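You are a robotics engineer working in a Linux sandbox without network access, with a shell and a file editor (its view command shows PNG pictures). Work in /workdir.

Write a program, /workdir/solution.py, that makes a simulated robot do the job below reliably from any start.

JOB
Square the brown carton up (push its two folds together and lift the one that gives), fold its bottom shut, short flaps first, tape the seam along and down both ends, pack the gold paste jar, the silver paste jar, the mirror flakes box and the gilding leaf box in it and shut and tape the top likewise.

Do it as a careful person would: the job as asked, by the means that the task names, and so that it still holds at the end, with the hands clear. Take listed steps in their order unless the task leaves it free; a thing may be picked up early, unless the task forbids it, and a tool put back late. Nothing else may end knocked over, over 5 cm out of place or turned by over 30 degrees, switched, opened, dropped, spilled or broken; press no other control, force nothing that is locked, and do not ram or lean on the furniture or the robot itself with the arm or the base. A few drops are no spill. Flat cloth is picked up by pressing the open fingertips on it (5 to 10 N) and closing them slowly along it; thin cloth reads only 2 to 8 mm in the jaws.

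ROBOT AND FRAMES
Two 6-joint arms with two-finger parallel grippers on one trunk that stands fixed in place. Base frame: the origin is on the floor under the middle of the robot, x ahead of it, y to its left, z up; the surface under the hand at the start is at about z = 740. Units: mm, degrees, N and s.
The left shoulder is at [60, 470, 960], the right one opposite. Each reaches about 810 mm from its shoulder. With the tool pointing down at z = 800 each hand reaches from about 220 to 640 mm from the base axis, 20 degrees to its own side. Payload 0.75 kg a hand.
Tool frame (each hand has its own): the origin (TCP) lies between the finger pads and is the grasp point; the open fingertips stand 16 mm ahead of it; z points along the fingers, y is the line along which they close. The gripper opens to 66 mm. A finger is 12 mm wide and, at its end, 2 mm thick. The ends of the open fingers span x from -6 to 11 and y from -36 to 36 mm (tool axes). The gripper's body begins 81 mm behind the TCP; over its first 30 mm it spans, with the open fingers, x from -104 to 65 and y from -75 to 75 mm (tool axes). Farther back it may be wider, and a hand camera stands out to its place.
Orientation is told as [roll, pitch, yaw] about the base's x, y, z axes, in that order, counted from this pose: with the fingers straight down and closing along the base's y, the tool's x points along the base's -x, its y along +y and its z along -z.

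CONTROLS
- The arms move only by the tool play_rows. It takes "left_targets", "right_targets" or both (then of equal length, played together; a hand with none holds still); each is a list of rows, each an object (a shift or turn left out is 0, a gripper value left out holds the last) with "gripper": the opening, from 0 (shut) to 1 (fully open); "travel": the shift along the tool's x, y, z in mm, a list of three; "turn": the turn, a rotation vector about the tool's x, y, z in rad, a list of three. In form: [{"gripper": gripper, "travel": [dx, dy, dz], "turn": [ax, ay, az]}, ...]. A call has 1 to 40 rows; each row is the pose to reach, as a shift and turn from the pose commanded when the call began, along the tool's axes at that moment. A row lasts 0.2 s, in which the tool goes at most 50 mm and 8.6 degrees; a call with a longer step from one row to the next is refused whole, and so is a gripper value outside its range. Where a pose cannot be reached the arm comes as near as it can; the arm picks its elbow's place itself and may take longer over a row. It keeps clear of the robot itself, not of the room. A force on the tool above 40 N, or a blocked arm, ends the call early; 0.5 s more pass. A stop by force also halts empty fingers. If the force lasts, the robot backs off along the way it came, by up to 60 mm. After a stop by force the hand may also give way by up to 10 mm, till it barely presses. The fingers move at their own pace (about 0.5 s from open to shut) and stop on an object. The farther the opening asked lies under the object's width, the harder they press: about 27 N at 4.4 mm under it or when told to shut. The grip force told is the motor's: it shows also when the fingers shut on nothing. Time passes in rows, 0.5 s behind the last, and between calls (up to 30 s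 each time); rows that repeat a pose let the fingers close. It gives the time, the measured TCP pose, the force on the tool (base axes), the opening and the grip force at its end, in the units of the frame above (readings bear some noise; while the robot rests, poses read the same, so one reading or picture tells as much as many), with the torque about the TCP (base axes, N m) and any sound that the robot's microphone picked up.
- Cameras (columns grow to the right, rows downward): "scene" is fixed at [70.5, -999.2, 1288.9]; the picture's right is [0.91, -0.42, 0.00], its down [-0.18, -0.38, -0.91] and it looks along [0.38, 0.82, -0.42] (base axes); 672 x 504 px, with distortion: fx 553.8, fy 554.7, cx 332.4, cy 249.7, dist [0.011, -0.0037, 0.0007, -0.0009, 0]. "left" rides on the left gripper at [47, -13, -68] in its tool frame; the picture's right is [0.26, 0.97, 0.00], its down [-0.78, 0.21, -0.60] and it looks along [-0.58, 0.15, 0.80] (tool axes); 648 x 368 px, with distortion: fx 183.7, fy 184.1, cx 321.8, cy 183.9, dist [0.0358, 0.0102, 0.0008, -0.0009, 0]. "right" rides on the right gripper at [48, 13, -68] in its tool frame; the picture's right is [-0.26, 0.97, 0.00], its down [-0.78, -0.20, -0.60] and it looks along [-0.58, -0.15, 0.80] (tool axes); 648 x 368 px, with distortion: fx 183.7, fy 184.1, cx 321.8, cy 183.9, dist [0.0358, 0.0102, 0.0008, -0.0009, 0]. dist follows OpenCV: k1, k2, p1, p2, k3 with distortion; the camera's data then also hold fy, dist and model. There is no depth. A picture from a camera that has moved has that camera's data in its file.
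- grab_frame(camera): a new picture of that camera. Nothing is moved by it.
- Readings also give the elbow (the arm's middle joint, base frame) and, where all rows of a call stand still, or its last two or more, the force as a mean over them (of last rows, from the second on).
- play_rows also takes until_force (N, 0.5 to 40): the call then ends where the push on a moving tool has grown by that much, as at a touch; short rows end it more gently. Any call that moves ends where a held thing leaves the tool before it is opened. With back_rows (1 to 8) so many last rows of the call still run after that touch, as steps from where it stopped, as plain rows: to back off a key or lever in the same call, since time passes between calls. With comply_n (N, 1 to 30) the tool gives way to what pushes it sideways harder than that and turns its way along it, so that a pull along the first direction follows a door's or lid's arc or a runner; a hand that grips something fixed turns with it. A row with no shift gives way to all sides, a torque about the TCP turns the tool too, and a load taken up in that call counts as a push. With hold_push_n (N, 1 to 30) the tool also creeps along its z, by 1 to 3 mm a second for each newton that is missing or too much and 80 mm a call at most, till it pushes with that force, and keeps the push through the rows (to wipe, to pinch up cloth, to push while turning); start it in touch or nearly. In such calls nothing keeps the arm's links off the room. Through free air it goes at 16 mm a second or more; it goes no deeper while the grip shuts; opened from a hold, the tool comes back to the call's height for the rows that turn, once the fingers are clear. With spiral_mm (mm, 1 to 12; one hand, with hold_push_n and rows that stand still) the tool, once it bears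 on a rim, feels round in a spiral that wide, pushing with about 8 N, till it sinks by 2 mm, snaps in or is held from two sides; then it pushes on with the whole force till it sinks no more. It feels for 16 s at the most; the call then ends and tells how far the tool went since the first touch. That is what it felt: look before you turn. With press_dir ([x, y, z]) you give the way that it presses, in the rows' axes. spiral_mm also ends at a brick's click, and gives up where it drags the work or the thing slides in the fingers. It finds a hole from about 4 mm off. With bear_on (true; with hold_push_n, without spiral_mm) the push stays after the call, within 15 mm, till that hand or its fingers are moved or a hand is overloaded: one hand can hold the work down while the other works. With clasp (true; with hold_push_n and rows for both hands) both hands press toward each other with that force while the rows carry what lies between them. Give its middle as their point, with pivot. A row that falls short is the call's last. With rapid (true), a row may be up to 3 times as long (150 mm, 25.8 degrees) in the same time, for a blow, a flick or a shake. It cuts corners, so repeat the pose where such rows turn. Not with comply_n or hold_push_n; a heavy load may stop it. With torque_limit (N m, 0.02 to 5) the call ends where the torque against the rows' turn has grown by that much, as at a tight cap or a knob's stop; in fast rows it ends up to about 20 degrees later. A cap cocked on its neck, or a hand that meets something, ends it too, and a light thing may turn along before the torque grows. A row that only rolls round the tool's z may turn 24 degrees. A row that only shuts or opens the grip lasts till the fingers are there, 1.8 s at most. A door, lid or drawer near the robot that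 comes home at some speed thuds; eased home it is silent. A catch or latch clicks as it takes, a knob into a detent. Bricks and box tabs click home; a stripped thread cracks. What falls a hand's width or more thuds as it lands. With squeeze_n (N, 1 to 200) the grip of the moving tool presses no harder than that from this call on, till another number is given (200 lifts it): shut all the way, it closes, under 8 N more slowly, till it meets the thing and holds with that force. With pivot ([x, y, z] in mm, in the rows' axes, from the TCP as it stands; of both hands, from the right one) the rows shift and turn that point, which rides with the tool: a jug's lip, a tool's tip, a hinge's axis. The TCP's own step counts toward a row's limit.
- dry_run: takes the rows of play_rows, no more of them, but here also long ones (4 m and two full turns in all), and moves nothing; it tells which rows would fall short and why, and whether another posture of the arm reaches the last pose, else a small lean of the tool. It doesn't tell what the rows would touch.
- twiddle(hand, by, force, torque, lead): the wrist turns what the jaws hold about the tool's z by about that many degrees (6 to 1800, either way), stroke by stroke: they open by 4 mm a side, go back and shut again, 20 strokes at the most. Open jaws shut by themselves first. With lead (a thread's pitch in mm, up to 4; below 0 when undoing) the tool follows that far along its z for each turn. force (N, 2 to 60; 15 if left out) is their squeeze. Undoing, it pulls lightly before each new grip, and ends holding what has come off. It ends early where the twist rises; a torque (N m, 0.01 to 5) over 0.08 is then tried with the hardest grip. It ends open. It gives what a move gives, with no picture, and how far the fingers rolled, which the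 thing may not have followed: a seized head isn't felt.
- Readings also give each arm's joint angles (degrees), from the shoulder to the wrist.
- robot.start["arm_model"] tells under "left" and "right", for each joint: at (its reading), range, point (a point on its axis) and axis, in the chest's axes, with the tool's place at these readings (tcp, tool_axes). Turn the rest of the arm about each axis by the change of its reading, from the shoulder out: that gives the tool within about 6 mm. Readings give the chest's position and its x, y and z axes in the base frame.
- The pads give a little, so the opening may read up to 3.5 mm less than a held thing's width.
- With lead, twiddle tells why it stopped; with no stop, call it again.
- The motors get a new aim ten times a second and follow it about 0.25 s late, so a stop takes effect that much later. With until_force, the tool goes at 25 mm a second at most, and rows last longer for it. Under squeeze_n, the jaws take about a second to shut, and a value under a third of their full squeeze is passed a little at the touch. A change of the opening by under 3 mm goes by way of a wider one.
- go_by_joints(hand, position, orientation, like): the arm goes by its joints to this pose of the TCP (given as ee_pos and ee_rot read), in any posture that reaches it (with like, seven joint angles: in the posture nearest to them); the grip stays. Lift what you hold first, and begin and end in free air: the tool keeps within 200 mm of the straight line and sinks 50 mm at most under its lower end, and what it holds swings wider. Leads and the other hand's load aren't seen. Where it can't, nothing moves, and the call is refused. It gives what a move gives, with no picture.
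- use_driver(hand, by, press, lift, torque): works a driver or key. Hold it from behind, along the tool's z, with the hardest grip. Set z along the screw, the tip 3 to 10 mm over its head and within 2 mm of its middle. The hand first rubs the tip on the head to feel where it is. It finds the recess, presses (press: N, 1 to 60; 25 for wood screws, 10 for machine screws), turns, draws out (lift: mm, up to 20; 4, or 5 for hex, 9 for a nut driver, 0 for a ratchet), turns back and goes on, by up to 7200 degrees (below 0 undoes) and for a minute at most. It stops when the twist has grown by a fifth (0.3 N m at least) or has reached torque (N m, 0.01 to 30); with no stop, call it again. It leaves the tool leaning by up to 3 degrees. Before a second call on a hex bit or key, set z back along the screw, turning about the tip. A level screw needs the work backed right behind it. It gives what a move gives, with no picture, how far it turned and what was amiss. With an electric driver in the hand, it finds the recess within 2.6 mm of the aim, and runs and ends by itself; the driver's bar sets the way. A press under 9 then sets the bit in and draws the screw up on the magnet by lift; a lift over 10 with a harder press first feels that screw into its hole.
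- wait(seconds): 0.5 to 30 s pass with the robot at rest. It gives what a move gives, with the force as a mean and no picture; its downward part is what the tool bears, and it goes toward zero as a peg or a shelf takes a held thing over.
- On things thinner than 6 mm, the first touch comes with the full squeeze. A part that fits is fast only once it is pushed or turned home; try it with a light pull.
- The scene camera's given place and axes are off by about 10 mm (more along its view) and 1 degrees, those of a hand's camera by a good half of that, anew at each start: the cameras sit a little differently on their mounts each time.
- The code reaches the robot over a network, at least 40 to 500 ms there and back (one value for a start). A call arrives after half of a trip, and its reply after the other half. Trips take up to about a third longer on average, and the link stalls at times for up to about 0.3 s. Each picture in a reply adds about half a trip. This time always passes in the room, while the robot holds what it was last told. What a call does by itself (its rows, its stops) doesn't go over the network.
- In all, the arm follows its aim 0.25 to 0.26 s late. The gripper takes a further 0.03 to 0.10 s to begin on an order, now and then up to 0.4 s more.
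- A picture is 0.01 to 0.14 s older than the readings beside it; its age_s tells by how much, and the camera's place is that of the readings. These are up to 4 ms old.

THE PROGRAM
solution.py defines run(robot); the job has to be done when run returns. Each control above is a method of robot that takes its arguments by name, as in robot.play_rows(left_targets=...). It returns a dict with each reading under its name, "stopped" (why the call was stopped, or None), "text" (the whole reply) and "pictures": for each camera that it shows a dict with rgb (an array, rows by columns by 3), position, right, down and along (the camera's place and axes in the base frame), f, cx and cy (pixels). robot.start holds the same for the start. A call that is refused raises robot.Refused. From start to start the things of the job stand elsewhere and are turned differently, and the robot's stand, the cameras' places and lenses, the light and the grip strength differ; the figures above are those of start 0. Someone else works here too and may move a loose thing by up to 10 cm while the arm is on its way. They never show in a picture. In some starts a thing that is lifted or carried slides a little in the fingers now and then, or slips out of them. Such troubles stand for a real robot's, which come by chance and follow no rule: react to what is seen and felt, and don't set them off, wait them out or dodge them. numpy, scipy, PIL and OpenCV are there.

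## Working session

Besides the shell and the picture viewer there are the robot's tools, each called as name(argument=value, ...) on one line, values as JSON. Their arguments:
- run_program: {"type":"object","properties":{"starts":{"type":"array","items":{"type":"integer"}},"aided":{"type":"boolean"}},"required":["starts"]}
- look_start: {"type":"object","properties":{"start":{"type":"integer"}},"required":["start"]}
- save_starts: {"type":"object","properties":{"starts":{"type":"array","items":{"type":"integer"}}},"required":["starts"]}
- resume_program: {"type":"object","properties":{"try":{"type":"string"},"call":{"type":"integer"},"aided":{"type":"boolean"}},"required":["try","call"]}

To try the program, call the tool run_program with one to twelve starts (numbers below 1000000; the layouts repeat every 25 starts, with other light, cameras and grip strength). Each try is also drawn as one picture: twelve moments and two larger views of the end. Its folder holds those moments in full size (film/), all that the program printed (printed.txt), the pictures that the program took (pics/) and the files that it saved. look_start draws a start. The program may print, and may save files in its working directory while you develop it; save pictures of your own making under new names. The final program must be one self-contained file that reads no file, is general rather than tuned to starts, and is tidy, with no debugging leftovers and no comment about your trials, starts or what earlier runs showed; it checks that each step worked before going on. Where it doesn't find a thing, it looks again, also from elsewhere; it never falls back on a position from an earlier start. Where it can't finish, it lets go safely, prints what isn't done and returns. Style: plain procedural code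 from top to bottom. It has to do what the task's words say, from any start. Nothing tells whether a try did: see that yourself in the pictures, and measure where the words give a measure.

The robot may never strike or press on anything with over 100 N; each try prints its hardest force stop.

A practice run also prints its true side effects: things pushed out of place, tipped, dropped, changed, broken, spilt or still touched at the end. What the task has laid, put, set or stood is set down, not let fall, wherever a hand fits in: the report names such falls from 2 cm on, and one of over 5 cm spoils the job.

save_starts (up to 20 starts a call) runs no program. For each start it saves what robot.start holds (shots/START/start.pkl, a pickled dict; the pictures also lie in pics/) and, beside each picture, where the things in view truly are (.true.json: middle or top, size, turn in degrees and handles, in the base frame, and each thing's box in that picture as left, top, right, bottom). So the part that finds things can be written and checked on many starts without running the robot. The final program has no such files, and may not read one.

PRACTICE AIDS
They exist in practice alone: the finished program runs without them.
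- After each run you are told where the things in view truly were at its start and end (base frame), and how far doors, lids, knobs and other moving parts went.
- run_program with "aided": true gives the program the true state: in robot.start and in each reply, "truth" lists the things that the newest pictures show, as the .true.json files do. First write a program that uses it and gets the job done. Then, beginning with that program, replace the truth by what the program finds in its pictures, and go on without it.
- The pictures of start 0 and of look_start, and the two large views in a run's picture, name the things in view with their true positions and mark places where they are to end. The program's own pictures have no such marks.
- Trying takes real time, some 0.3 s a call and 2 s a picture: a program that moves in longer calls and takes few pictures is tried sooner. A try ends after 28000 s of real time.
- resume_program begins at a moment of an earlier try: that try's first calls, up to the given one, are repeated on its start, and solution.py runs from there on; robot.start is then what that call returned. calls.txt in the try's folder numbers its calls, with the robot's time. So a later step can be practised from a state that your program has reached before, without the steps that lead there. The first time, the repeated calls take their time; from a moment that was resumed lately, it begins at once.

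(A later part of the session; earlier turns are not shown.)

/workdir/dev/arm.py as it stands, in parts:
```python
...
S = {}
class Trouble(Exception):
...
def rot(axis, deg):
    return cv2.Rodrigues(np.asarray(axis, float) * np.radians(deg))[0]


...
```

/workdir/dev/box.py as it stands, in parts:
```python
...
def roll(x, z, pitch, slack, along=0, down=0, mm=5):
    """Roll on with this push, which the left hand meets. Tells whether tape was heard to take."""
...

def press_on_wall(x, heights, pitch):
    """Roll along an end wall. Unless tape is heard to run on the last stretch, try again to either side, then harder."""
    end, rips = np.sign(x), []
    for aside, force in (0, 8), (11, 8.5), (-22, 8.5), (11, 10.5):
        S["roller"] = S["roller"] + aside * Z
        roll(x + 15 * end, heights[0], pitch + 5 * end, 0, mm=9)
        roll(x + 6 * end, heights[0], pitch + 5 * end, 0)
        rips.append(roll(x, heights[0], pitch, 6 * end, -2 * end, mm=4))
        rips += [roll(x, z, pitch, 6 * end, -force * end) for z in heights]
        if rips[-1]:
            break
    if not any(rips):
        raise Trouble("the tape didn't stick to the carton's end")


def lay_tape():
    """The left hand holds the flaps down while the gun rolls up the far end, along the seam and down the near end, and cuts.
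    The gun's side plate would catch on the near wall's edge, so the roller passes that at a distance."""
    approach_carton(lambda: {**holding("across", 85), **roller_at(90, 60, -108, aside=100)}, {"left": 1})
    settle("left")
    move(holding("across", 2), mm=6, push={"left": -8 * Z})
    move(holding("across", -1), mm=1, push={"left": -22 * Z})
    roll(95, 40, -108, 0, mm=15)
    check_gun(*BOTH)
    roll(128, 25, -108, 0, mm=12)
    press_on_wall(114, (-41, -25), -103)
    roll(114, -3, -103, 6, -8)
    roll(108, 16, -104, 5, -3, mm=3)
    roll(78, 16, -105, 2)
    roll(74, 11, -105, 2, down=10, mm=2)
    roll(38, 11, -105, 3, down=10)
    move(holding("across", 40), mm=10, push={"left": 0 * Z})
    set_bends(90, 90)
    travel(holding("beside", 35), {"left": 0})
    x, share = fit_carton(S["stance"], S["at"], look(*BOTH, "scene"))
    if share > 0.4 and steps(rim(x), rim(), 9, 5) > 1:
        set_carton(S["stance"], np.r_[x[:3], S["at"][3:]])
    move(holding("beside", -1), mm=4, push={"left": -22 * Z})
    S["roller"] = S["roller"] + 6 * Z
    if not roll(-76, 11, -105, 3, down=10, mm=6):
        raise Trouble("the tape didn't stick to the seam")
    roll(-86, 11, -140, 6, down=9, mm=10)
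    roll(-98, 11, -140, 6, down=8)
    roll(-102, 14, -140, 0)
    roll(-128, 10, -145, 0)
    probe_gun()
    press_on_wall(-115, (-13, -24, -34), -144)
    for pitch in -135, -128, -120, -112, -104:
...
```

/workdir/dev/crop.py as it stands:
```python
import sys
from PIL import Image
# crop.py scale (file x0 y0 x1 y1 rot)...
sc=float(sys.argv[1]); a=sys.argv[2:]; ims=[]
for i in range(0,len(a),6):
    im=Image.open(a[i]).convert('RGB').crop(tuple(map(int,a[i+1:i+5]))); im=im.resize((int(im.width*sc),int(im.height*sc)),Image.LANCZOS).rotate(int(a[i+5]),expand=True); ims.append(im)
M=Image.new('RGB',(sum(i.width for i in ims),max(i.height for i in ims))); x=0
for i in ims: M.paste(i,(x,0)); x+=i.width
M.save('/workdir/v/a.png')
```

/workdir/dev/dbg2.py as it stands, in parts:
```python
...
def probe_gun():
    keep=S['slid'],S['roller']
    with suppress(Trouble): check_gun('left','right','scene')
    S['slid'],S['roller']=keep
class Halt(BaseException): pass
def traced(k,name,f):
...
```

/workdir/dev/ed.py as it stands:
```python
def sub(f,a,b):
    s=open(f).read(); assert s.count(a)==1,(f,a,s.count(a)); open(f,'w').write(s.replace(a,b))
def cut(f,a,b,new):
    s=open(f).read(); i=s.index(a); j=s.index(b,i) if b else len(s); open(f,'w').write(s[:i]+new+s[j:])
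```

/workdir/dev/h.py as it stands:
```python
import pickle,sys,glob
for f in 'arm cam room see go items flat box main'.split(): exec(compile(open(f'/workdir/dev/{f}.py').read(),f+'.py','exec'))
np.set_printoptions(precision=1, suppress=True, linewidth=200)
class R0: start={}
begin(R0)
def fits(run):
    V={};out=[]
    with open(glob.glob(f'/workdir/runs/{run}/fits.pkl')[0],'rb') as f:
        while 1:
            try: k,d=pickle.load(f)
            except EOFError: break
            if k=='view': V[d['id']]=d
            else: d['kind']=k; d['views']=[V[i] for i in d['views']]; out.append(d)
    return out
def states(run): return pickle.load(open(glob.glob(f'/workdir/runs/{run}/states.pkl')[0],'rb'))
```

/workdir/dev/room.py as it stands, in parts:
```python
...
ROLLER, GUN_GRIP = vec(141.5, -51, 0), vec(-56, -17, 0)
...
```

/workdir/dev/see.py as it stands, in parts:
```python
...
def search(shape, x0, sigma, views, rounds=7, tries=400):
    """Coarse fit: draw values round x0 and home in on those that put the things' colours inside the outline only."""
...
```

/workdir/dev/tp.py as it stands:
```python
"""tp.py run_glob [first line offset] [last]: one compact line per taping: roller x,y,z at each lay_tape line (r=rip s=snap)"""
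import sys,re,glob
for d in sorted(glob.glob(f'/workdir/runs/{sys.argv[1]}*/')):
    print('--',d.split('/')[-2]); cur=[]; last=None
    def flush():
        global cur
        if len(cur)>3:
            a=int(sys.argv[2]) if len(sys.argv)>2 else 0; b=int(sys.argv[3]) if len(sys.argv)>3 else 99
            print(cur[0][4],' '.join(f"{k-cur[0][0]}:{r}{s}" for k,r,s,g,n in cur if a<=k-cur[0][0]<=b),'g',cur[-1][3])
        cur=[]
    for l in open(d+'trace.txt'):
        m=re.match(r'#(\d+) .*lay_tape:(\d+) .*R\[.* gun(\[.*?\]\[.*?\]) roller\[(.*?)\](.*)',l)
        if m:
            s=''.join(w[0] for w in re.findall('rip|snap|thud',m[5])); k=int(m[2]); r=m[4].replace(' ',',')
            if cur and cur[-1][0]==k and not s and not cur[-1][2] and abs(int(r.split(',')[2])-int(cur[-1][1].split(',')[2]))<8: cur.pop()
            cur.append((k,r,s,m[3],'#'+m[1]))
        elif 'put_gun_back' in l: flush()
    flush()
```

```bash
cd /workdir/dev; cat tr.sh; grep -n 'lay_tape' ../runs/056_start115/trace.txt | sed -n '28,50p' | sed -E 's/^[0-9]+://; s/tape>//; s/B:[-0-9,]* T:[-0-9,]*//' | cut -c1-230; echo;  grep -n 'lay_tape' ../runs/056_start103/trace.txt | sed -n '8,28p' | sed -E 's/^[0-9]+://; s/tape>//; s/B:[-0-9,]* T:[-0-9,]*//; s/L\[.*q[0-9]+ R/R/' | cut -c1-200
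```

```text
#!/bin/bash
# tr.sh run_glob from to [sed-removal letter B/T/BT]
f=$(ls -d /workdir/runs/$1/)trace.txt
awk -v a=$2 -v b=$3 '{ if (match($0,/#[0-9]+/)) n=substr($0,RSTART+1,RLENGTH-1)+0; if (n>=a && n<=b) print }' $f | sed -E "s/ [${4:-X}]:[^ ]*//g; s/>find_carton:[0-9]+/>fc/" | cut -c1-${W:-210}
#200 330s lay_tape:1706 R[502 -63 1073]e[0 2 -2]F[0 1 -4]w21.8 q65 C[374 -29 -15 89 116 0]  gun[4 -1 -2][0 3 3] roller[138 -4 -50]  
#201 331s lay_tape:1706 L[341 -17 920]e[2 1 -1]F[2 -2 21]w65.8 q87 R[494 -60 1073]e[0 2 -2]F[12 9 0]w21.8 q66 C[374 -29 -15 89 116 0]  gun[4 0 -1][0 3 3] roller[128 -5 -50]  
#202 332s lay_tape:1706 R[494 -60 1072]e[1 2 -3]F[3 2 -5]w21.8 q66 C[374 -29 -15 89 116 0]  gun[4 0 -1][0 3 3] roller[129 -4 -51]  
#203 334s lay_tape:1706 L[340 -18 920]e[2 1 -1]F[0 0 20]w65.8 q87 R[474 -57 1074]e[2 -1 -1]F[14 8 0]w21.8 q71 C[374 -29 -15 89 116 0]  gun[5 0 -1][-3 3 5] roller[116 -8 -50]  
#204 335s lay_tape:1706 R[473 -56 1074]e[1 0 -1]F[2 -2 -7]w22.0 q71 C[373 -29 -15 89 116 0]  gun[4 0 -1][-1 2 5] roller[116 -8 -49]  
#205 336s lay_tape:1706 L[342 -17 920]e[4 2 -1]F[-1 -3 20]w65.8 q87 R[469 -53 1074]e[-2 3 -1]F[15 6 -3]w22.4 q71 C[373 -29 -15 89 116 0]  gun[5 0 -2][-1 2 6] roller[115 -5 -50]  
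#206 338s lay_tape:1706 L[343 -17 920]e[4 2 -1]F[-1 -4 19]w65.8 q87 R[468 -53 1089]e[-4 3 -2]F[3 -4 -10]w22.4 q68 C[373 -29 -15 89 116 0]  gun[5 0 -1][-2 3 6] roller[115 -5 -35]  rip
#207 339s lay_tape:1707 L[343 -16 920]e[4 2 -1]F[-1 -3 20]w65.8 q87 R[469 -52 1111]e[-3 4 -2]F[-5 -10 -11]w22.4 q62 C[373 -29 -15 89 116 0]  gun[5 1 -1][-2 2 6] roller[116 -6 -13]  rip
#208 340s lay_tape:1708 R[469 -52 1111]e[-3 4 -2]F[8 2 -2]w22.4 q62 C[373 -29 -15 89 116 0]  gun[5 0 -1][-1 3 7] roller[116 -5 -13]  
#209 343s lay_tape:1708 L[342 -16 920]e[4 2 -1]F[0 4 18]w65.8 q87 R[459 -49 1130]e[-3 4 -1]F[2 0 -8]w22.2 q61 C[373 -29 -15 89 116 0]  gun[4 1 -1][-1 2 6] roller[106 -6 7]  
#210 345s lay_tape:1709 L[340 -17 920]e[1 1 -1]F[0 3 18]w65.8 q87 R[430 -43 1133]e[1 2 2]F[10 9 3]w22.0 q69 C[373 -29 -15 89 116 0]  gun[5 0 -1][-3 2 5] roller[89 -6 11]  
#211 346s lay_tape:1710 L[340 -17 920]e[1 1 -1]F[0 4 17]w65.8 q87 R[425 -43 1132]e[0 1 6]F[8 7 10]w21.8 q71 C[373 -29 -15 89 116 0]  gun[5 0 -1][-3 2 5] roller[89 -6 11]  rip
#212 349s lay_tape:1711 L[340 -17 920]e[1 1 -1]F[1 3 18]w65.8 q87 R[392 -35 1131]e[2 0 5]F[8 6 10]w22.0 q75 C[373 -29 -15 89 116 0]  gun[5 1 -1][-4 0 5] roller[53 -16 9]  rip
#213 350s lay_tape:1712 L[339 -18 961]e[0 0 -1]F[0 1 -5]w65.8 q84 C[373 -29 -15 89 116 0]  gun[4 0 -1][-4 0 5] roller[55 -16 10]  
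#214 356s lay_tape:1714 L[390 37 956]e[1 -1 0]F[0 -1 3]w0.0 q101 C[373 -29 -15 89 116 0]  gun[4 0 -1][-4 0 6] roller[54 -16 10]  
>>   #217 fit lay_tape:1715 w1 [374 -28 -14 91 90 90 85 86] sh0.90 err[0.5 0.9 1.2 1.3] 
#218 360s lay_tape:1718 L[389 39 918]e[0 1 -1]F[0 -1 18]w0.0 q103 C[373 -29 -15 89 116 0]  gun[4 0 0][-2 0 5] roller[52 -16 10]  
>> #219 heard lay_tape:1720 snap
#219 365s lay_tape:1720 L[389 39 918]e[0 1 -1]F[0 -1 19]w0.0 q103 R[284 0 1131]e[2 0 5]F[4 5 7]w22.1 q83 C[373 -29 -15 89 116 0]  gun[4 0 0][-4 -1 5] roller[-58 -14 11]  snap
>> TROUBLE Trouble('the tape tore off early') [('tape_seam', 1744), ('lay_tape', 1720), ('roll', 1677)]
#242 409s lay_tape:1699 L[339 -19 1008]e[1 0 1]F[-2 4 1]w65.6 q79 R[402 -153 1166]e[2 1 -5]F[-7 -4 -10]w21.7 q87 C[373 -29 -15 89 116 0]  gun[-2 -1 -1][-1 -1 0] roller[88 -133 50]  
>>   #245 fit lay_tape:1699 w1 [373 -28 -15 90 90 90 88 88] sh0.79 err[0.1 0.8 0.1 0.2] 
#246 414s lay_tape:1701 L[337 -18 921]e[-2 1 -3]F[1 -2 5]w65.6 q87 C[373 -29 -15 89 116 0]  gun[-2 -1 -1][0 -1 0] roller[89 -130 52]  

>> TROUBLE Trouble('the tape gun has slid in the fingers') [('tape_seam', 1744), ('lay_tape', 1704), ('g', 1963), ('check_gun', 1594)]
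#250 486s lay_tape:1699 R[492 -417 1175]e[75 -286 -2]F[-5 -1 -8]w21.6 q83 C[386 -38 -15 90 116 0]  gun[-2 -2 -1][-1 -1 1] roller[158 -149 182]  
#251 492s lay_tape:1699 R[417 -131 1173]e[0 0 -4]F[-6 -4 -9]w21.6 q79 C[386 -38 -15 90 116 0]  gun[1 1 -6][-3 2 1] roller[88 -90 56]  
>>   #254 fit lay_tape:1699 w1 [392 -38 -15 95 88 87 65 43] sh0.54 err[ 6.1 -0.4  0.2  5.1] 
#255 495s lay_tape:1700 L[351 -24 1004]e[-1 1 -4]F[1 -2 1]w65.9 q78 C[386 -38 -15 90 116 0]  gun[1 1 -6][-1 1 1] roller[88 -89 56]  
#256 496s lay_tape:1700 L[351 -25 1009]e[-1 0 1]F[0 -1 -4]w65.9 q77 C[386 -38 -15 90 116 0]  gun[1 1 -6][-2 2 0] roller[87 -88 56]  
#257 497s lay_tape:1700 L[351 -24 1010]e[0 0 2]F[3 -10 0]w65.9 q77 C[386 -38 -15 90 116 0]  gun[1 1 -6][-2 2 0] roller[87 -89 56]  
#258 501s lay_tape:1701 L[353 -25 930]e[1 0 6]F[0 -1 10]w65.9 q85 C[386 -38 -15 90 116 0]  gun[1 1 -5][-2 2 1] roller[88 -89 57]  
#259 502s lay_tape:1702 L[352 -23 922]e[1 1 1]F[0 -4 18]w65.9 q85 C[386 -38 -15 90 116 0]  gun[1 0 -6][-1 1 1] roller[88 -89 57]  
#260 506s lay_tape:1703 R[451 -37 1154]e[0 0 -3]F[-9 -8 -10]w21.6 q58 C[386 -38 -15 90 116 0]  gun[2 0 -6][-1 1 1] roller[96 10 35]  
#263 508s lay_tape:1705 R[450 -35 1155]e[-1 1 -2]F[3 4 -2]w21.6 q57 C[386 -38 -15 90 116 0]  gun[1 0 -6][-2 2 1] roller[95 11 36]  
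#264 510s lay_tape:1705 R[478 -64 1135]e[0 0 -2]F[10 9 1]w21.6 q63 C[386 -38 -15 90 116 0]  gun[1 0 -6][-1 1 1] roller[128 -10 16]  
#265 512s lay_tape:1706 R[514 -75 1069]e[0 1 -3]F[-10 -6 -9]w21.6 q64 C[386 -38 -15 90 116 0]  gun[2 1 -5][-2 1 1] roller[130 -12 -52]  
#266 513s lay_tape:1706 R[514 -76 1069]e[0 0 -3]F[-1 -1 -6]w21.6 q64 C[386 -38 -15 90 116 0]  gun[1 1 -5][-1 1 0] roller[129 -12 -51]  
#267 515s lay_tape:1706 R[506 -74 1070]e[1 0 -2]F[11 7 -2]w21.6 q66 C[386 -38 -15 90 116 0]  gun[1 1 -4][-2 1 0] roller[121 -13 -50]  
#268 517s lay_tape:1706 R[489 -71 1071]e[6 -5 -1]F[13 6 -3]w21.6 q70 C[386 -38 -15 90 116 0]  gun[2 2 -4][-2 2 2] roller[116 -15 -50]  
#269 518s lay_tape:1706 R[481 -64 1071]e[-2 2 -1]F[11 5 -4]w22.4 q70 C[386 -38 -15 90 116 0]  gun[3 1 -5][-1 1 5] roller[114 -9 -51]  
#270 519s lay_tape:1706 R[479 -63 1087]e[-4 3 -1]F[3 -4 -9]w22.4 q67 C[386 -38 -15 90 116 0]  gun[3 2 -4][-2 2 6] roller[115 -6 -35]  rip
#271 521s lay_tape:1707 R[481 -63 1106]e[-2 3 -4]F[-4 -8 -9]w22.4 q62 C[386 -38 -15 90 116 0]  gun[2 1 -5][-2 2 6] roller[114 -8 -15]  rip
#272 522s lay_tape:1708 R[480 -63 1108]e[-3 3 -3]F[10 4 -2]w22.4 q62 C[386 -38 -15 90 116 0]  gun[3 2 -5][-2 2 6] roller[115 -8 -14]  
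#273 524s lay_tape:1708 R[471 -60 1129]e[-3 3 0]F[3 0 -7]w22.4 q60 C[386 -38 -15 90 116 0]  gun[3 2 -5][-3 2 5] roller[104 -5 7]  
```

```bash
cd /workdir/dev; cat > t13.py <<'E'
exec(open('h.py').read())
import re
for run in sorted(glob.glob('/workdir/runs/'+sys.argv[1]+'*')):
    run=run.split('/')[-1]; o=run[-3:]+' '
    for d in fits(run):
        if d['kind']=='held' and 'lay_tape' in d['where']:
            S.update(d['S']); x,sh=d['r']; new=(x[:3] + (rot(x[3:], 1) - np.eye(3)) @ (ROLLER - GUN_GRIP))
            m=re.search(r'roller\[(.*?)\]',d['true']); 
            if not m: continue
            t=np.array(m[1].split(),float)
            o+=f"| x{t[0]:.0f} y{t[1]:.0f}->{t[1]+new[2]-S['roller'][2]:.0f} sh{sh:.2f} "
    print(o)
E
python3 t13.py 056
```

```text
101 | x88 y3->4 sh0.89 | x-133 y-4->-13 sh0.93 | x92 y-5->-5 sh0.82 | x-132 y5->-11 sh0.80 
103 | x95 y10->3 sh0.89 | x97 y11->-7 sh0.91 | x90 y1->-5 sh0.88 | x87 y12->5 sh0.90 | x-126 y-1->-18 sh0.92 
115 | x92 y1->3 sh0.80 | x92 y-33->-2 sh0.82 | x-131 y8->-4 sh0.41 
118 | x98 y-4->2 sh0.95 | x-126 y11->8 sh0.92 | x92 y-3->5 sh0.94 | x-129 y11->4 sh0.91 
122 | x94 y2->3 sh0.85 | x-129 y8->5 sh0.51 | x94 y-6->-3 sh0.87 | x-130 y8->-0 sh0.41 
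123 | x97 y2->2 sh0.90 | x-128 y9->11 sh0.42 | x95 y1->3 sh0.91 | x-127 y0->4 sh0.38 
124 | x99 y-14->-2 sh0.94 | x92 y-7->5 sh0.91 | x-129 y8->-2 sh0.89 
137 | x92 y9->4 sh0.88 | x-132 y3->27 sh0.92 | x94 y7->3 sh0.81 | x-128 y6->10 sh0.87 
```

```bash
cd /workdir/dev; python3 tp.py 056 21 31 | cut -c1-230; grep -n probe_gun *.py | cut -c1-100
```

```text
-- 056_start101
#203 21:-82,-2,10rrr 23:-85,-1,10rr 24:-98,0,10 25:-109,-1,7 26:-134,-3,3 28:-116,-3,-14 28:-117,-4,-19r 28:-117,-3,-28r 28:-140,2,-35 28:-118,5,-20 28:-117,2,-20r 28:-118,4,-27r 28:-139,-21,-33 28:-117,-19,-21 28:-118,-20,-31 28:
#516 21:-82,11,11rrr 23:-88,9,9rrr 24:-99,8,10 25:-108,5,8 26:-132,5,6 28:-117,2,-13 28:-117,1,-19r 28:-117,0,-28r 28:-140,6,-34 28:-118,7,-20 28:-117,8,-20r 28:-118,8,-29r 28:-141,-17,-34 28:-118,-16,-29 28:-140,-8,-35 28:-118,-8
-- 056_start103
#250 21:-63,-18,10 g [3 1 -4][-5 -1 2]
#342 21:-71,7,10rrrr 23:-75,-3,11 24:-86,-3,11r 25:-93,0,10 26:-126,-3,-2 28:-117,-2,-22 28:-117,-3,-25r 28:-116,-1,-37 28:-117,-2,-48r 30:-118,-3,-48 30:-120,-4,-47s g [2 0 -4][2 -3 -5]
-- 056_start115
#170 21:-58,-14,11s g [4 0 0][-4 -1 5]
#242 21:-64,8,10rrr 23:-79,4,11r 24:-89,2,11r 25:-98,9,10 26:-130,8,-2 28:-117,9,-23 28:-117,9,-24r 28:-117,9,-32 28:-117,10,-42r 30:-117,7,-44 30:-120,8,-42s g [2 -1 1][3 -1 -6]
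-- 056_start118
#217 21:-64,14,10rrr 23:-80,12,10r 24:-93,12,10r 25:-101,15,10 26:-126,12,3 28:-117,12,-17 28:-118,14,-19r 28:-116,12,-31 28:-117,12,-41 28:-144,20,-38r 28:-137,18,-37 28:-116,20,-22 28:-117,23,-32 28:-137,-2,-35 28:-117,-1,-23 28
#674 21:-67,10,10rrr 23:-86,11,9rr 24:-96,11,9 25:-103,10,9 26:-129,11,5 28:-118,11,-16 28:-117,13,-16r 28:-117,9,-29r 28:-139,19,-34 28:-118,17,-20 28:-139,-5,-32 28:-117,-4,-19 28:-118,-6,-19r 28:-118,-3,-29 28:-140,4,-33 28:-11
-- 056_start122
#210 21:-73,5,10rrrr 23:-78,4,10 24:-90,4,10r 25:-99,7,9 26:-127,7,3 28:-117,9,-20 28:-117,9,-21r 28:-117,6,-30r 28:-117,8,-41r 30:-119,7,-42 30:-120,8,-39s g [4 3 -3][1 -1 -6]
#486 21:-70,10,10rrrr 23:-78,5,11 24:-89,5,11r 25:-97,10,10 26:-131,5,-3 28:-117,10,-22 28:-117,7,-23r 28:-118,6,-35 28:-118,7,-44r 30:-120,5,-41 30:-121,5,-39s g [7 3 -1][5 -1 -6]
-- 056_start123
#186 21:-70,9,10rrrr 23:-82,7,11 24:-93,8,10r 25:-101,10,9 26:-128,9,5 28:-117,9,-18 28:-118,10,-19r 28:-117,10,-30r 28:-136,18,-33 28:-117,20,-20 28:-117,21,-29 28:-134,-6,-34 28:-117,-5,-20 28:-117,-2,-21r 28:-117,-3,-29r 28:-13
#524 21:-69,1,10rrrr 23:-81,-3,10 24:-92,-3,10r 25:-100,0,9 26:-127,0,4 28:-118,0,-19 28:-118,0,-19r 28:-118,2,-31r 28:-116,1,-40 28:-142,6,-34r 28:-134,9,-33 28:-117,7,-22 28:-118,8,-22r 28:-117,10,-30r 28:-118,9,-42 28:-143,-13,
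-- 056_start124
#233 21:-58,-14,11s g [1 4 2][-2 -2 4]
#305 21:-71,12,10rrrr 23:-82,7,10 24:-94,5,10r 25:-100,7,10 26:-129,8,4 28:-117,9,-16 28:-117,9,-16r 28:-117,6,-29r 28:-138,12,-36 28:-118,16,-30 28:-118,15,-40 28:-143,-10,-33r 28:-135,-11,-35 28:-118,-11,-22 28:-118,-9,-22r 28:-
-- 056_start137
#177 21:-81,10,11rrr 23:-85,5,10rr 24:-96,5,10 25:-107,3,8 26:-132,4,3 28:-117,3,-14 28:-116,0,-21r 28:-118,-1,-31 28:-118,-1,-41 28:-148,6,-37r 28:-139,6,-37 28:-118,6,-22 28:-118,5,-22r 28:-118,6,-32 28:-140,-16,-37 28:-119,-19,
#548 21:-80,5,10rrr 23:-82,4,10 24:-95,4,10r 25:-100,7,10 26:-128,6,3 28:-116,7,-16 28:-118,5,-23r 28:-119,5,-33 28:-119,3,-44r 30:-120,-1,-45sr g [2 2 -4][5 -3 -6]
box.py:330:    probe_gun()
dbg2.py:99:def probe_gun():
mock2.py:37:def probe_gun(): pass
```

```bash
cd /workdir/dev; grep -n 'drag' ../runs/056_start115/trace.txt | head -20 | cut -c1-220; grep -n 'TROUBLE\|END' ../runs/056_start115/out.txt | cut -c1-200;  grep -n 'TROUBLE\|END\|slid' ../runs/056_start103/out.txt | cut -c1-200; grep -n 'TROUBLE\|END' ../runs/056_start124/out.txt | cut -c1-200
```

```text
41:TROUBLE Trouble('the tape tore off early') [('tape_seam', 1744), ('lay_tape', 1720), ('roll', 1677)]
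89:TROUBLE Trouble("I can't get at the gilding leaf box") [('pack', 1812), ('take_item', 1054), ('plan', 1804)]
104:TROUBLE Trouble("I can't get at the gilding leaf box") [('pack', 1812), ('take_item', 1054), ('plan', 1804)]
127:TROUBLE Trouble("I can't get at the gilding leaf box") [('pack', 1812), ('take_item', 1054), ('plan', 1804)]
142:TROUBLE Trouble("I can't get at the gilding leaf box") [('pack', 1812), ('take_item', 1054), ('plan', 1804)]
165:TROUBLE Trouble("I can't get at the gilding leaf box") [('pack', 1812), ('take_item', 1054), ('plan', 1804)]
188:TROUBLE Trouble("I can't get at the gilding leaf box") [('pack', 1812), ('take_item', 1054), ('plan', 1804)]
189:END C[370 -35 -19 91 47 0] B:90,90,90,90 T:-0,-0,-52,-56 gol[-70 -38 -68]t0 sil[-71 24 -68]t0 mir[67 -21 -69]t0 real 1588 calls 859 sim 1362.7
9:  #29 gil slid>put_>take>find:937 [464 132 161] moved[0 -1 1] sh0.70 err[-1 10 1]
10:  #32 gil slid>put_>take>find:937 [465 131 161] moved[0 -1 0] sh0.49 err[0 9 1]
11:  #41 gil slid>put_>find:937 [481 154 -36] moved[1 4 1] sh0.63 err[0 9 0]
12:  #43 sil slid>put_>take>find:937 [569 -49 -2] moved[1 0 -3] sh0.79 err[2 3 0]
13:  #45 sil slid>put_>take>find:937 [570 -48 1] moved[0 0 3] sh0.49 err[3 3 0]
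14:  #54 sil slid>put_>find:937 [588 -131 38] moved[-2 -1 6] sh0.79 err[2 1 0]
15:  #56 mir slid>put_>take>find:937 [454 -35 90] moved[0 4 0] sh0.70 err[0 8 -1]
16:  #59 mir slid>put_>take>find:937 [454 -36 90] moved[0 -1 0] sh0.44 err[0 6 -1]
17:  #68 mir slid>put_>find:937 [558 202 -28] moved[-2 2 1] sh0.72 err[-2 10 1]
18:  #70 gol slid>put_>take>find:937 [377 -46 27] moved[3 2 1] sh0.77 err[4 5 0]
19:  #72 gol slid>put_>take>find:937 [379 -46 30] moved[2 0 3] sh0.42 err[6 5 0]
20:  #81 gol slid>put_>find:937 [350 163 -40] moved[0 3 7] sh0.86 err[1 6 0]
21:  #85 fit >slide_flat:1301 w1 [456 -251 -28 2] sh0.88 err[0.3 0.7 0.  0.4] 
23:  #98 fit >slide_flat:1301 w1 [352 -207 -23 2] sh0.72 err[-0.4 -1.   0.3  0.2] 
60:  #212 slid fit [-2 1 1 -2 1 0] 0.63
61:  #212 slid [-2 0 0]  gun[-4 2 -1][0 0 0] roller[388 -437 -116]
64:  #226 slid fit [-7 6 -16 -2 -2 -3] 0.89
65:TROUBLE Trouble('the tape gun has slid in the fingers') [('tape_seam', 1744), ('lay_tape', 1704), ('g', 1963), ('check_gun', 1594)]
78:  #249 slid fit [0 2 3 0 1 0] 0.64
79:  #249 slid [0 0 1]  gun[-5 1 0][1 -1 0] roller[396 -441 -114]
81:  #262 slid fit [-4 5 -16 -2 1 -2] 0.91
82:  #262 slid [-6 0 -18]  gun[1 0 -7][-1 1 1] roller[97 11 35]
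84:TROUBLE Trouble("the tape didn't stick to the seam") [('tape_seam', 1744), ('lay_tape', 1721)]
90:  #308 slid fit [-5 1 -3 -1 0 0] 0.59
91:  #308 slid [-5 0 -1]  gun[-4 2 -1][1 0 0] roller[393 -432 -117]
93:  #319 slid fit [-8 6 -16 -2 -2 -3] 0.88
94:TROUBLE Trouble('the tape gun has slid in the fingers') [('tape_seam', 1744), ('lay_tape', 1704), ('g', 1963), ('check_gun', 1594)]
99:  #341 slid fit [-1 1 -2 -2 0 1] 0.62
100:  #341 slid [0 0 0]  gun[-5 2 0][-1 0 -1] roller[397 -437 -113]
103:  #355 slid fit [-8 5 -14 -1 -2 -3] 0.9
104:  #355 slid [-10 0 -7]  gun[-2 1 -5][0 -1 -1] roller[87 12 39]
106:  #386 slid fit [-1 1 -12 -2 2 -3] 0.92
107:  #386 slid [-3 0 -18]  gun[-1 -2 -3][-1 -1 0] roller[-126 -1 -2]
120:TROUBLE Trouble("the left hand can't reach [381. -78. 783.]") [('pack', 1830), ('move', 267), ('solve', 259)]
123:TROUBLE Trouble("the left hand can't reach [381. -78. 783.]") [('pack', 1830), ('move', 267), ('solve', 259)]
126:TROUBLE Trouble("the left hand can't reach [381. -79. 783.]") [('pack', 1830), ('move', 267), ('solve', 259)]
129:TROUBLE Trouble("the left hand can't reach [381. -78. 783.]") [('pack', 1830), ('move', 267), ('solve', 259)]
132:TROUBLE Trouble("the left hand can't reach [381. -78. 783.]") [('pack', 1830), ('move', 267), ('solve', 259)]
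135:TROUBLE Trouble("the left hand can't reach [381. -78. 783.]") [('pack', 1830), ('move', 267), ('solve', 259)]
136:END C[374 -40 -19 90 47 0] B:90,90,90,90 T:0,0,-51,-56 gol[-15 -39 -69]t6 real 1209 calls 520 sim 1048.8
15:TROUBLE Trouble('forced') [('square_up', 1365), ('raise_fold', 1344), ('arc', 1319), ('play', 2029)]
57:TROUBLE Trouble('the tape tore off early') [('tape_seam', 1744), ('lay_tape', 1720), ('roll', 1677)]
113:TROUBLE Trouble("the carton isn't as it should be") [('pack', 1837), ('find_carton', 991)]
158:TROUBLE Trouble('stopped in row 5 (left hand): the force on the tool passed its limit at 40 N (the readings are from after the stop); the commanded pose is now the measured one') [('pack', 1822), 
171:TROUBLE Trouble("the left hand can't reach [ 322. -114.  793.]") [('pack', 1822), ('let_go', 1124), ('move', 267), ('solve', 259)]
318:TROUBLE Trouble("the carton isn't as it should be") [('shut_flaps', 1545), ('raise_long', 1494), ('find_carton', 991)]
517:END C[0 0 0 0 0 0] B:,,, T:,,, mir[492 -292 -806]t89 gil[445 -298 -812]t174 real 1882 calls 791 sim 1451.2
```

```bash
cd /workdir/dev; R=../runs/056_start; python3 crop.py 1.3 ${R}101/end-160.png 190 90 440 330 180 ${R}122/end-160.png 190 90 440 330 180 ${R}118/end-160.png 190 90 440 330 180 ${R}123/end-160.png 190 90 440 330 180; cp ../v/a.png ../v/b.png;  python3 crop.py 1.3 ${R}101/end150.png 230 90 480 330 180 ${R}122/end150.png 230 90 480 330 180 ${R}118/end150.png 230 90 480 330 180 ${R}123/end150.png 230 90 480 330 180; python3 -c "
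import cv2,numpy as np
cv2.imwrite('../v/a.png',np.vstack([cv2.imread('../v/b.png'),cv2.imread('../v/a.png')]))"; python3 tp.py 056_start101 28 36 | tail -1 | cut -c1-600;  python3 tp.py 056_start118 28 36 | tail -1| cut -c1-600
```

```text
#516 28:-117,2,-13 28:-117,1,-19r 28:-117,0,-28r 28:-140,6,-34 28:-118,7,-20 28:-117,8,-20r 28:-118,8,-29r 28:-141,-17,-34 28:-118,-16,-29 28:-140,-8,-35 28:-118,-8,-20 28:-119,-7,-21r 28:-118,-8,-29r 28:-119,-7,-38 30:-120,-9,-38r 30:-120,-9,-36s 35:-158,-7,-41 36:-160,8,59 g [3 1 -1][5 1 -5]
#674 28:-118,11,-16 28:-117,13,-16r 28:-117,9,-29r 28:-139,19,-34 28:-118,17,-20 28:-139,-5,-32 28:-117,-4,-19 28:-118,-6,-19r 28:-118,-3,-29 28:-140,4,-33 28:-118,6,-19 28:-117,6,-20r 28:-117,6,-29 28:-117,6,-38 30:-119,4,-37 30:-120,3,-35s 35:-155,1,-40 36:-158,2,57 g [7 0 0][1 -2 -5]
```

View /workdir/v/a.png

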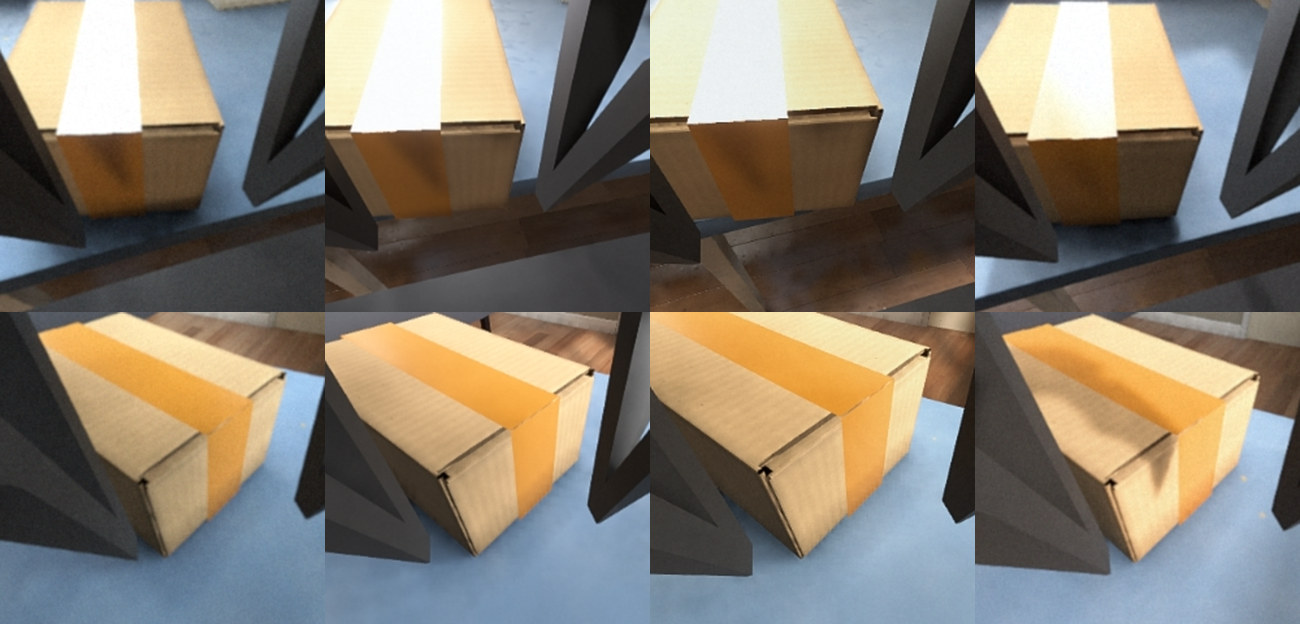

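```bash
cd /workdir/dev; python3 tp.py 055 24 31 | grep -v '^--' | sed -E 's/ g \[.*//' | cut -c1-200; ls -d ../runs/055*
```

```text
#194 24:-97,-15,10 25:-112,-15,5 26:-137,-17,-1 27:-138,-19,-27 28:-128,-18,-27 29:-117,-23,-25 29:-118,-24,-46 29:-117,-25,-25 29:-118,-26,-45 29:-118,-27,-27 29:-118,-27,-46
#282 
#335 24:-94,-16,11 25:-109,-14,4 26:-134,-14,-1 27:-134,-16,-27 28:-125,-15,-27 29:-118,-15,-25 29:-118,-17,-45 29:-118,-19,-27 29:-118,-20,-47 29:-118,-21,-28 29:-119,-22,-50
#402 24:-93,-9,9r 25:-108,-8,4 26:-132,-10,0 27:-135,-9,-28 28:-125,-9,-29 29:-117,-9,-24 29:-117,-10,-25r 29:-117,-11,-45r 31:-118,-12,-44 31:-120,-13,-42s
#681 24:-97,-7,10 25:-109,-7,7 26:-135,-8,2 27:-138,-6,-25 28:-127,-7,-26 29:-118,-7,-20 29:-118,-11,-22r 29:-117,-10,-41 31:-117,-12,-39r 31:-120,-12,-37s
#227 24:-76,-15,11 25:-84,-13,11 26:-117,-17,-3 27:-120,-18,-30 28:-118,-16,-33 29:-117,-13,-35 29:-118,-14,-52 29:-119,-19,-35 29:-120,-19,-51 29:-121,-22,-34 29:-122,-26,-55
#315 24:-89,-12,9r 25:-97,-12,10 26:-124,-12,4 27:-127,-12,-24 28:-119,-12,-22 29:-119,-11,-21r 29:-117,-15,-23 29:-117,-14,-44 29:-118,-16,-28 29:-117,-15,-44 29:-118,-19,-28 29:-119,-18,-45
#198 24:-94,1,10r 25:-104,5,8 26:-134,4,-1 27:-134,3,-28 28:-124,3,-28 29:-116,4,-25 29:-117,3,-26r 29:-118,2,-45r 31:-118,0,-44 31:-120,-1,-41s
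#471 24:-89,-7,10r 25:-101,-4,10 26:-130,-5,0 27:-133,-6,-29 28:-123,-7,-29 29:-118,-4,-28 29:-117,-7,-28r 29:-117,-7,-46r 31:-117,-7,-47sr
#163 24:-90,-4,10r 25:-99,-1,10 26:-124,-3,6 27:-126,-3,-20 28:-118,0,-22 29:-118,-1,-21r 29:-116,2,-20 29:-117,-1,-41r 31:-117,-2,-42r 31:-119,-3,-39rs
#435 24:-88,-4,10r 25:-94,-5,10 26:-123,-7,2 27:-125,-8,-26 28:-119,-5,-26 29:-118,-4,-26r 29:-117,-6,-25 29:-117,-6,-45r 31:-117,-8,-46srsr
#182 24:-97,-1,10 25:-104,-1,11 26:-129,-1,6 27:-133,-3,-21 28:-122,-4,-21 29:-118,-3,-18 29:-117,-3,-20r 29:-117,-5,-39r 31:-118,-8,-40r 31:-120,-5,-36s
#459 24:-108,-8,6 25:-105,-7,10 26:-132,-8,9 27:-132,-9,-19 28:-121,-6,-18 29:-120,-7,-16 29:-119,-7,-19r 29:-117,-16,-42r 31:-118,-18,-37 31:-119,-17,-35s
#207 24:-94,-5,9r 25:-100,-8,10 26:-127,-10,4 27:-129,-11,-23 28:-120,-8,-23 29:-117,-6,-19 29:-116,-8,-22r 29:-117,-8,-44r 31:-118,-8,-43 31:-120,-9,-40s
#483 24:-89,-16,11 25:-97,-13,9 26:-125,-16,2 27:-128,-14,-26 28:-118,-15,-25 29:-117,-14,-25 29:-116,-15,-48 29:-117,-18,-30 29:-117,-17,-46 29:-118,-17,-31 29:-117,-19,-50
#554 24:-83,-20,10 25:-90,-17,10 26:-123,-19,-2 27:-121,-23,-29 28:-118,-21,-30 29:-117,-20,-31 29:-118,-22,-51 29:-119,-25,-37 29:-120,-26,-56 29:-119,-28,-39 29:-121,-30,-58
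#634 24:-92,-13,11r 25:-99,-11,10 26:-126,-12,6 27:-127,-12,-22 28:-119,-11,-19 29:-118,-12,-18 29:-117,-12,-17r 29:-117,-15,-42 31:-116,-16,-41 31:-120,-16,-39s
../runs/055_start104
../runs/055_start106
../runs/055_start109
../runs/055_start112
../runs/055_start88
../runs/055_start91
../runs/055_start95
../runs/055_start99
```

```bash
cd /workdir/dev; python3 - <<'E'
exec(open('ed.py').read())
cut('box.py','def press_on_wall','def lay_tape','''def press_on_wall(x, heights, pitch):
    """Roll along an end wall. Unless tape is heard to take and to run on, try again to either side, then harder."""
    end, taken = np.sign(x), False
    for aside, force in (0, 8), (11, 8.5), (-22, 8.5), (11, 10.5):
        S["roller"] = S["roller"] + aside * Z
        roll(x + 15 * end, heights[0], pitch + 5 * end, 0, mm=9)
        roll(x + 6 * end, heights[0], pitch + 5 * end, 0)
        rips = [roll(x, heights[0], pitch, 6 * end, -2 * end, mm=4)] + [roll(x, z, pitch, 6 * end, -force * end) for z in heights]
        if sum(rips) > 1:
            return
        taken |= any(rips)
    if end > 0 or not taken:
        raise Trouble("the tape didn't stick to the carton's end")


''')
sub('box.py','''    press_on_wall(114, (-41, -25), -103)
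    roll(114, -3, -103, 6, -8)
''','''    press_on_wall(114, (-40, -24, -3), -103)
''')
sub('box.py','''    S["roller"] = S["roller"] + 6 * Z
    if not''','''    S["roller"] = S["roller"] + 2 * Z
    if not''')
sub('box.py','''    probe_gun()
    press_on_wall(-115, (-13, -24, -34), -144)''','''    press_on_wall(-115, (-12, -24, -35), -144)''')
cut('dbg2.py','def probe_gun','class Halt','')
E
cat > t14.py <<'E'
exec(open('h.py').read())
for run in sorted(sum((glob.glob('/workdir/runs/'+g+'*') for g in sys.argv[1:]),[])):
    run=run.split('/')[-1]; E={'left':[],'right':[]}; c=''
    for d in fits(run):
        if d['kind']=='cal': c=f"flat{np.round(d['r'][0])} sh{d['r'][1]:.2f}"
        if d['kind']=='item' and len(d['views'])==1 and d['true'][0]<2000 and d['r'][1]>.5: E[d['views'][0]['name']].append(d['r'][0][:2]-d['true'][:2])
    print(run,c,*[f"{h[0]}{np.median(e,0).round()}" for h,e in E.items() if e])
E
python3 t14.py 053 054 055 056
```

```text
053_start77 flat[ 360. -128. -100.] sh0.92 l[-1.  2.]
053_start79 flat[ 342. -100.  -63.] sh0.90 l[-1.  3.] r[-1. -1.]
053_start81 flat[ 384. -181.  -67.] sh0.95 l[-1.  0.] r[1. 1.]
053_start84 flat[ 482. -130. -113.] sh0.90 l[1. 1.]
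053_start85 flat[400. -97. -75.] sh0.94 l[-1.  1.]
053_start87 flat[ 452. -203.  -70.] sh0.94 l[1. 2.]
054_start77 
055_start104 flat[339. -97. -62.] sh0.93 l[2. 4.] r[1. 1.]
055_start106 flat[ 385. -181.  -67.] sh0.93 l[-4.  1.] r[-0.  1.]
055_start109 flat[ 481. -131. -113.] sh0.89 l[1. 2.]
055_start112 flat[ 452. -203.  -70.] sh0.93 l[0. 1.]
055_start88 flat[ 416. -110.  -90.] sh0.92 l[0. 3.]
055_start91 flat[ 372. -127.  -69.] sh0.94 l[-1.  1.]
055_start95 flat[ 442. -176.  -60.] sh0.92 l[-2.  4.]
055_start99 flat[ 485. -135.  -78.] sh0.96 l[-1.  1.]
056_start101 flat[ 413. -184.  -39.] sh0.90 l[-4.  7.]
056_start103 flat[ 456. -252.  -28.] sh0.94 l[-0.  8.] r[2. 2.]
056_start115 flat[ 364.  -95. -103.] sh0.91 l[1. 1.]
056_start118 flat[ 430. -284.  -62.] sh0.96 l[1. 4.] r[1. 1.]
056_start122 flat[ 496. -143.  -87.] sh0.96 l[-2.  1.]
056_start123 flat[ 449. -275.  -75.] sh0.97 l[-3.  2.] r[-1.  1.]
056_start124 flat[ 483. -135.  -77.] sh0.95 l[0. 1.]
056_start137 flat[ 452. -201.  -70.] sh0.93 l[-3.  6.]
```

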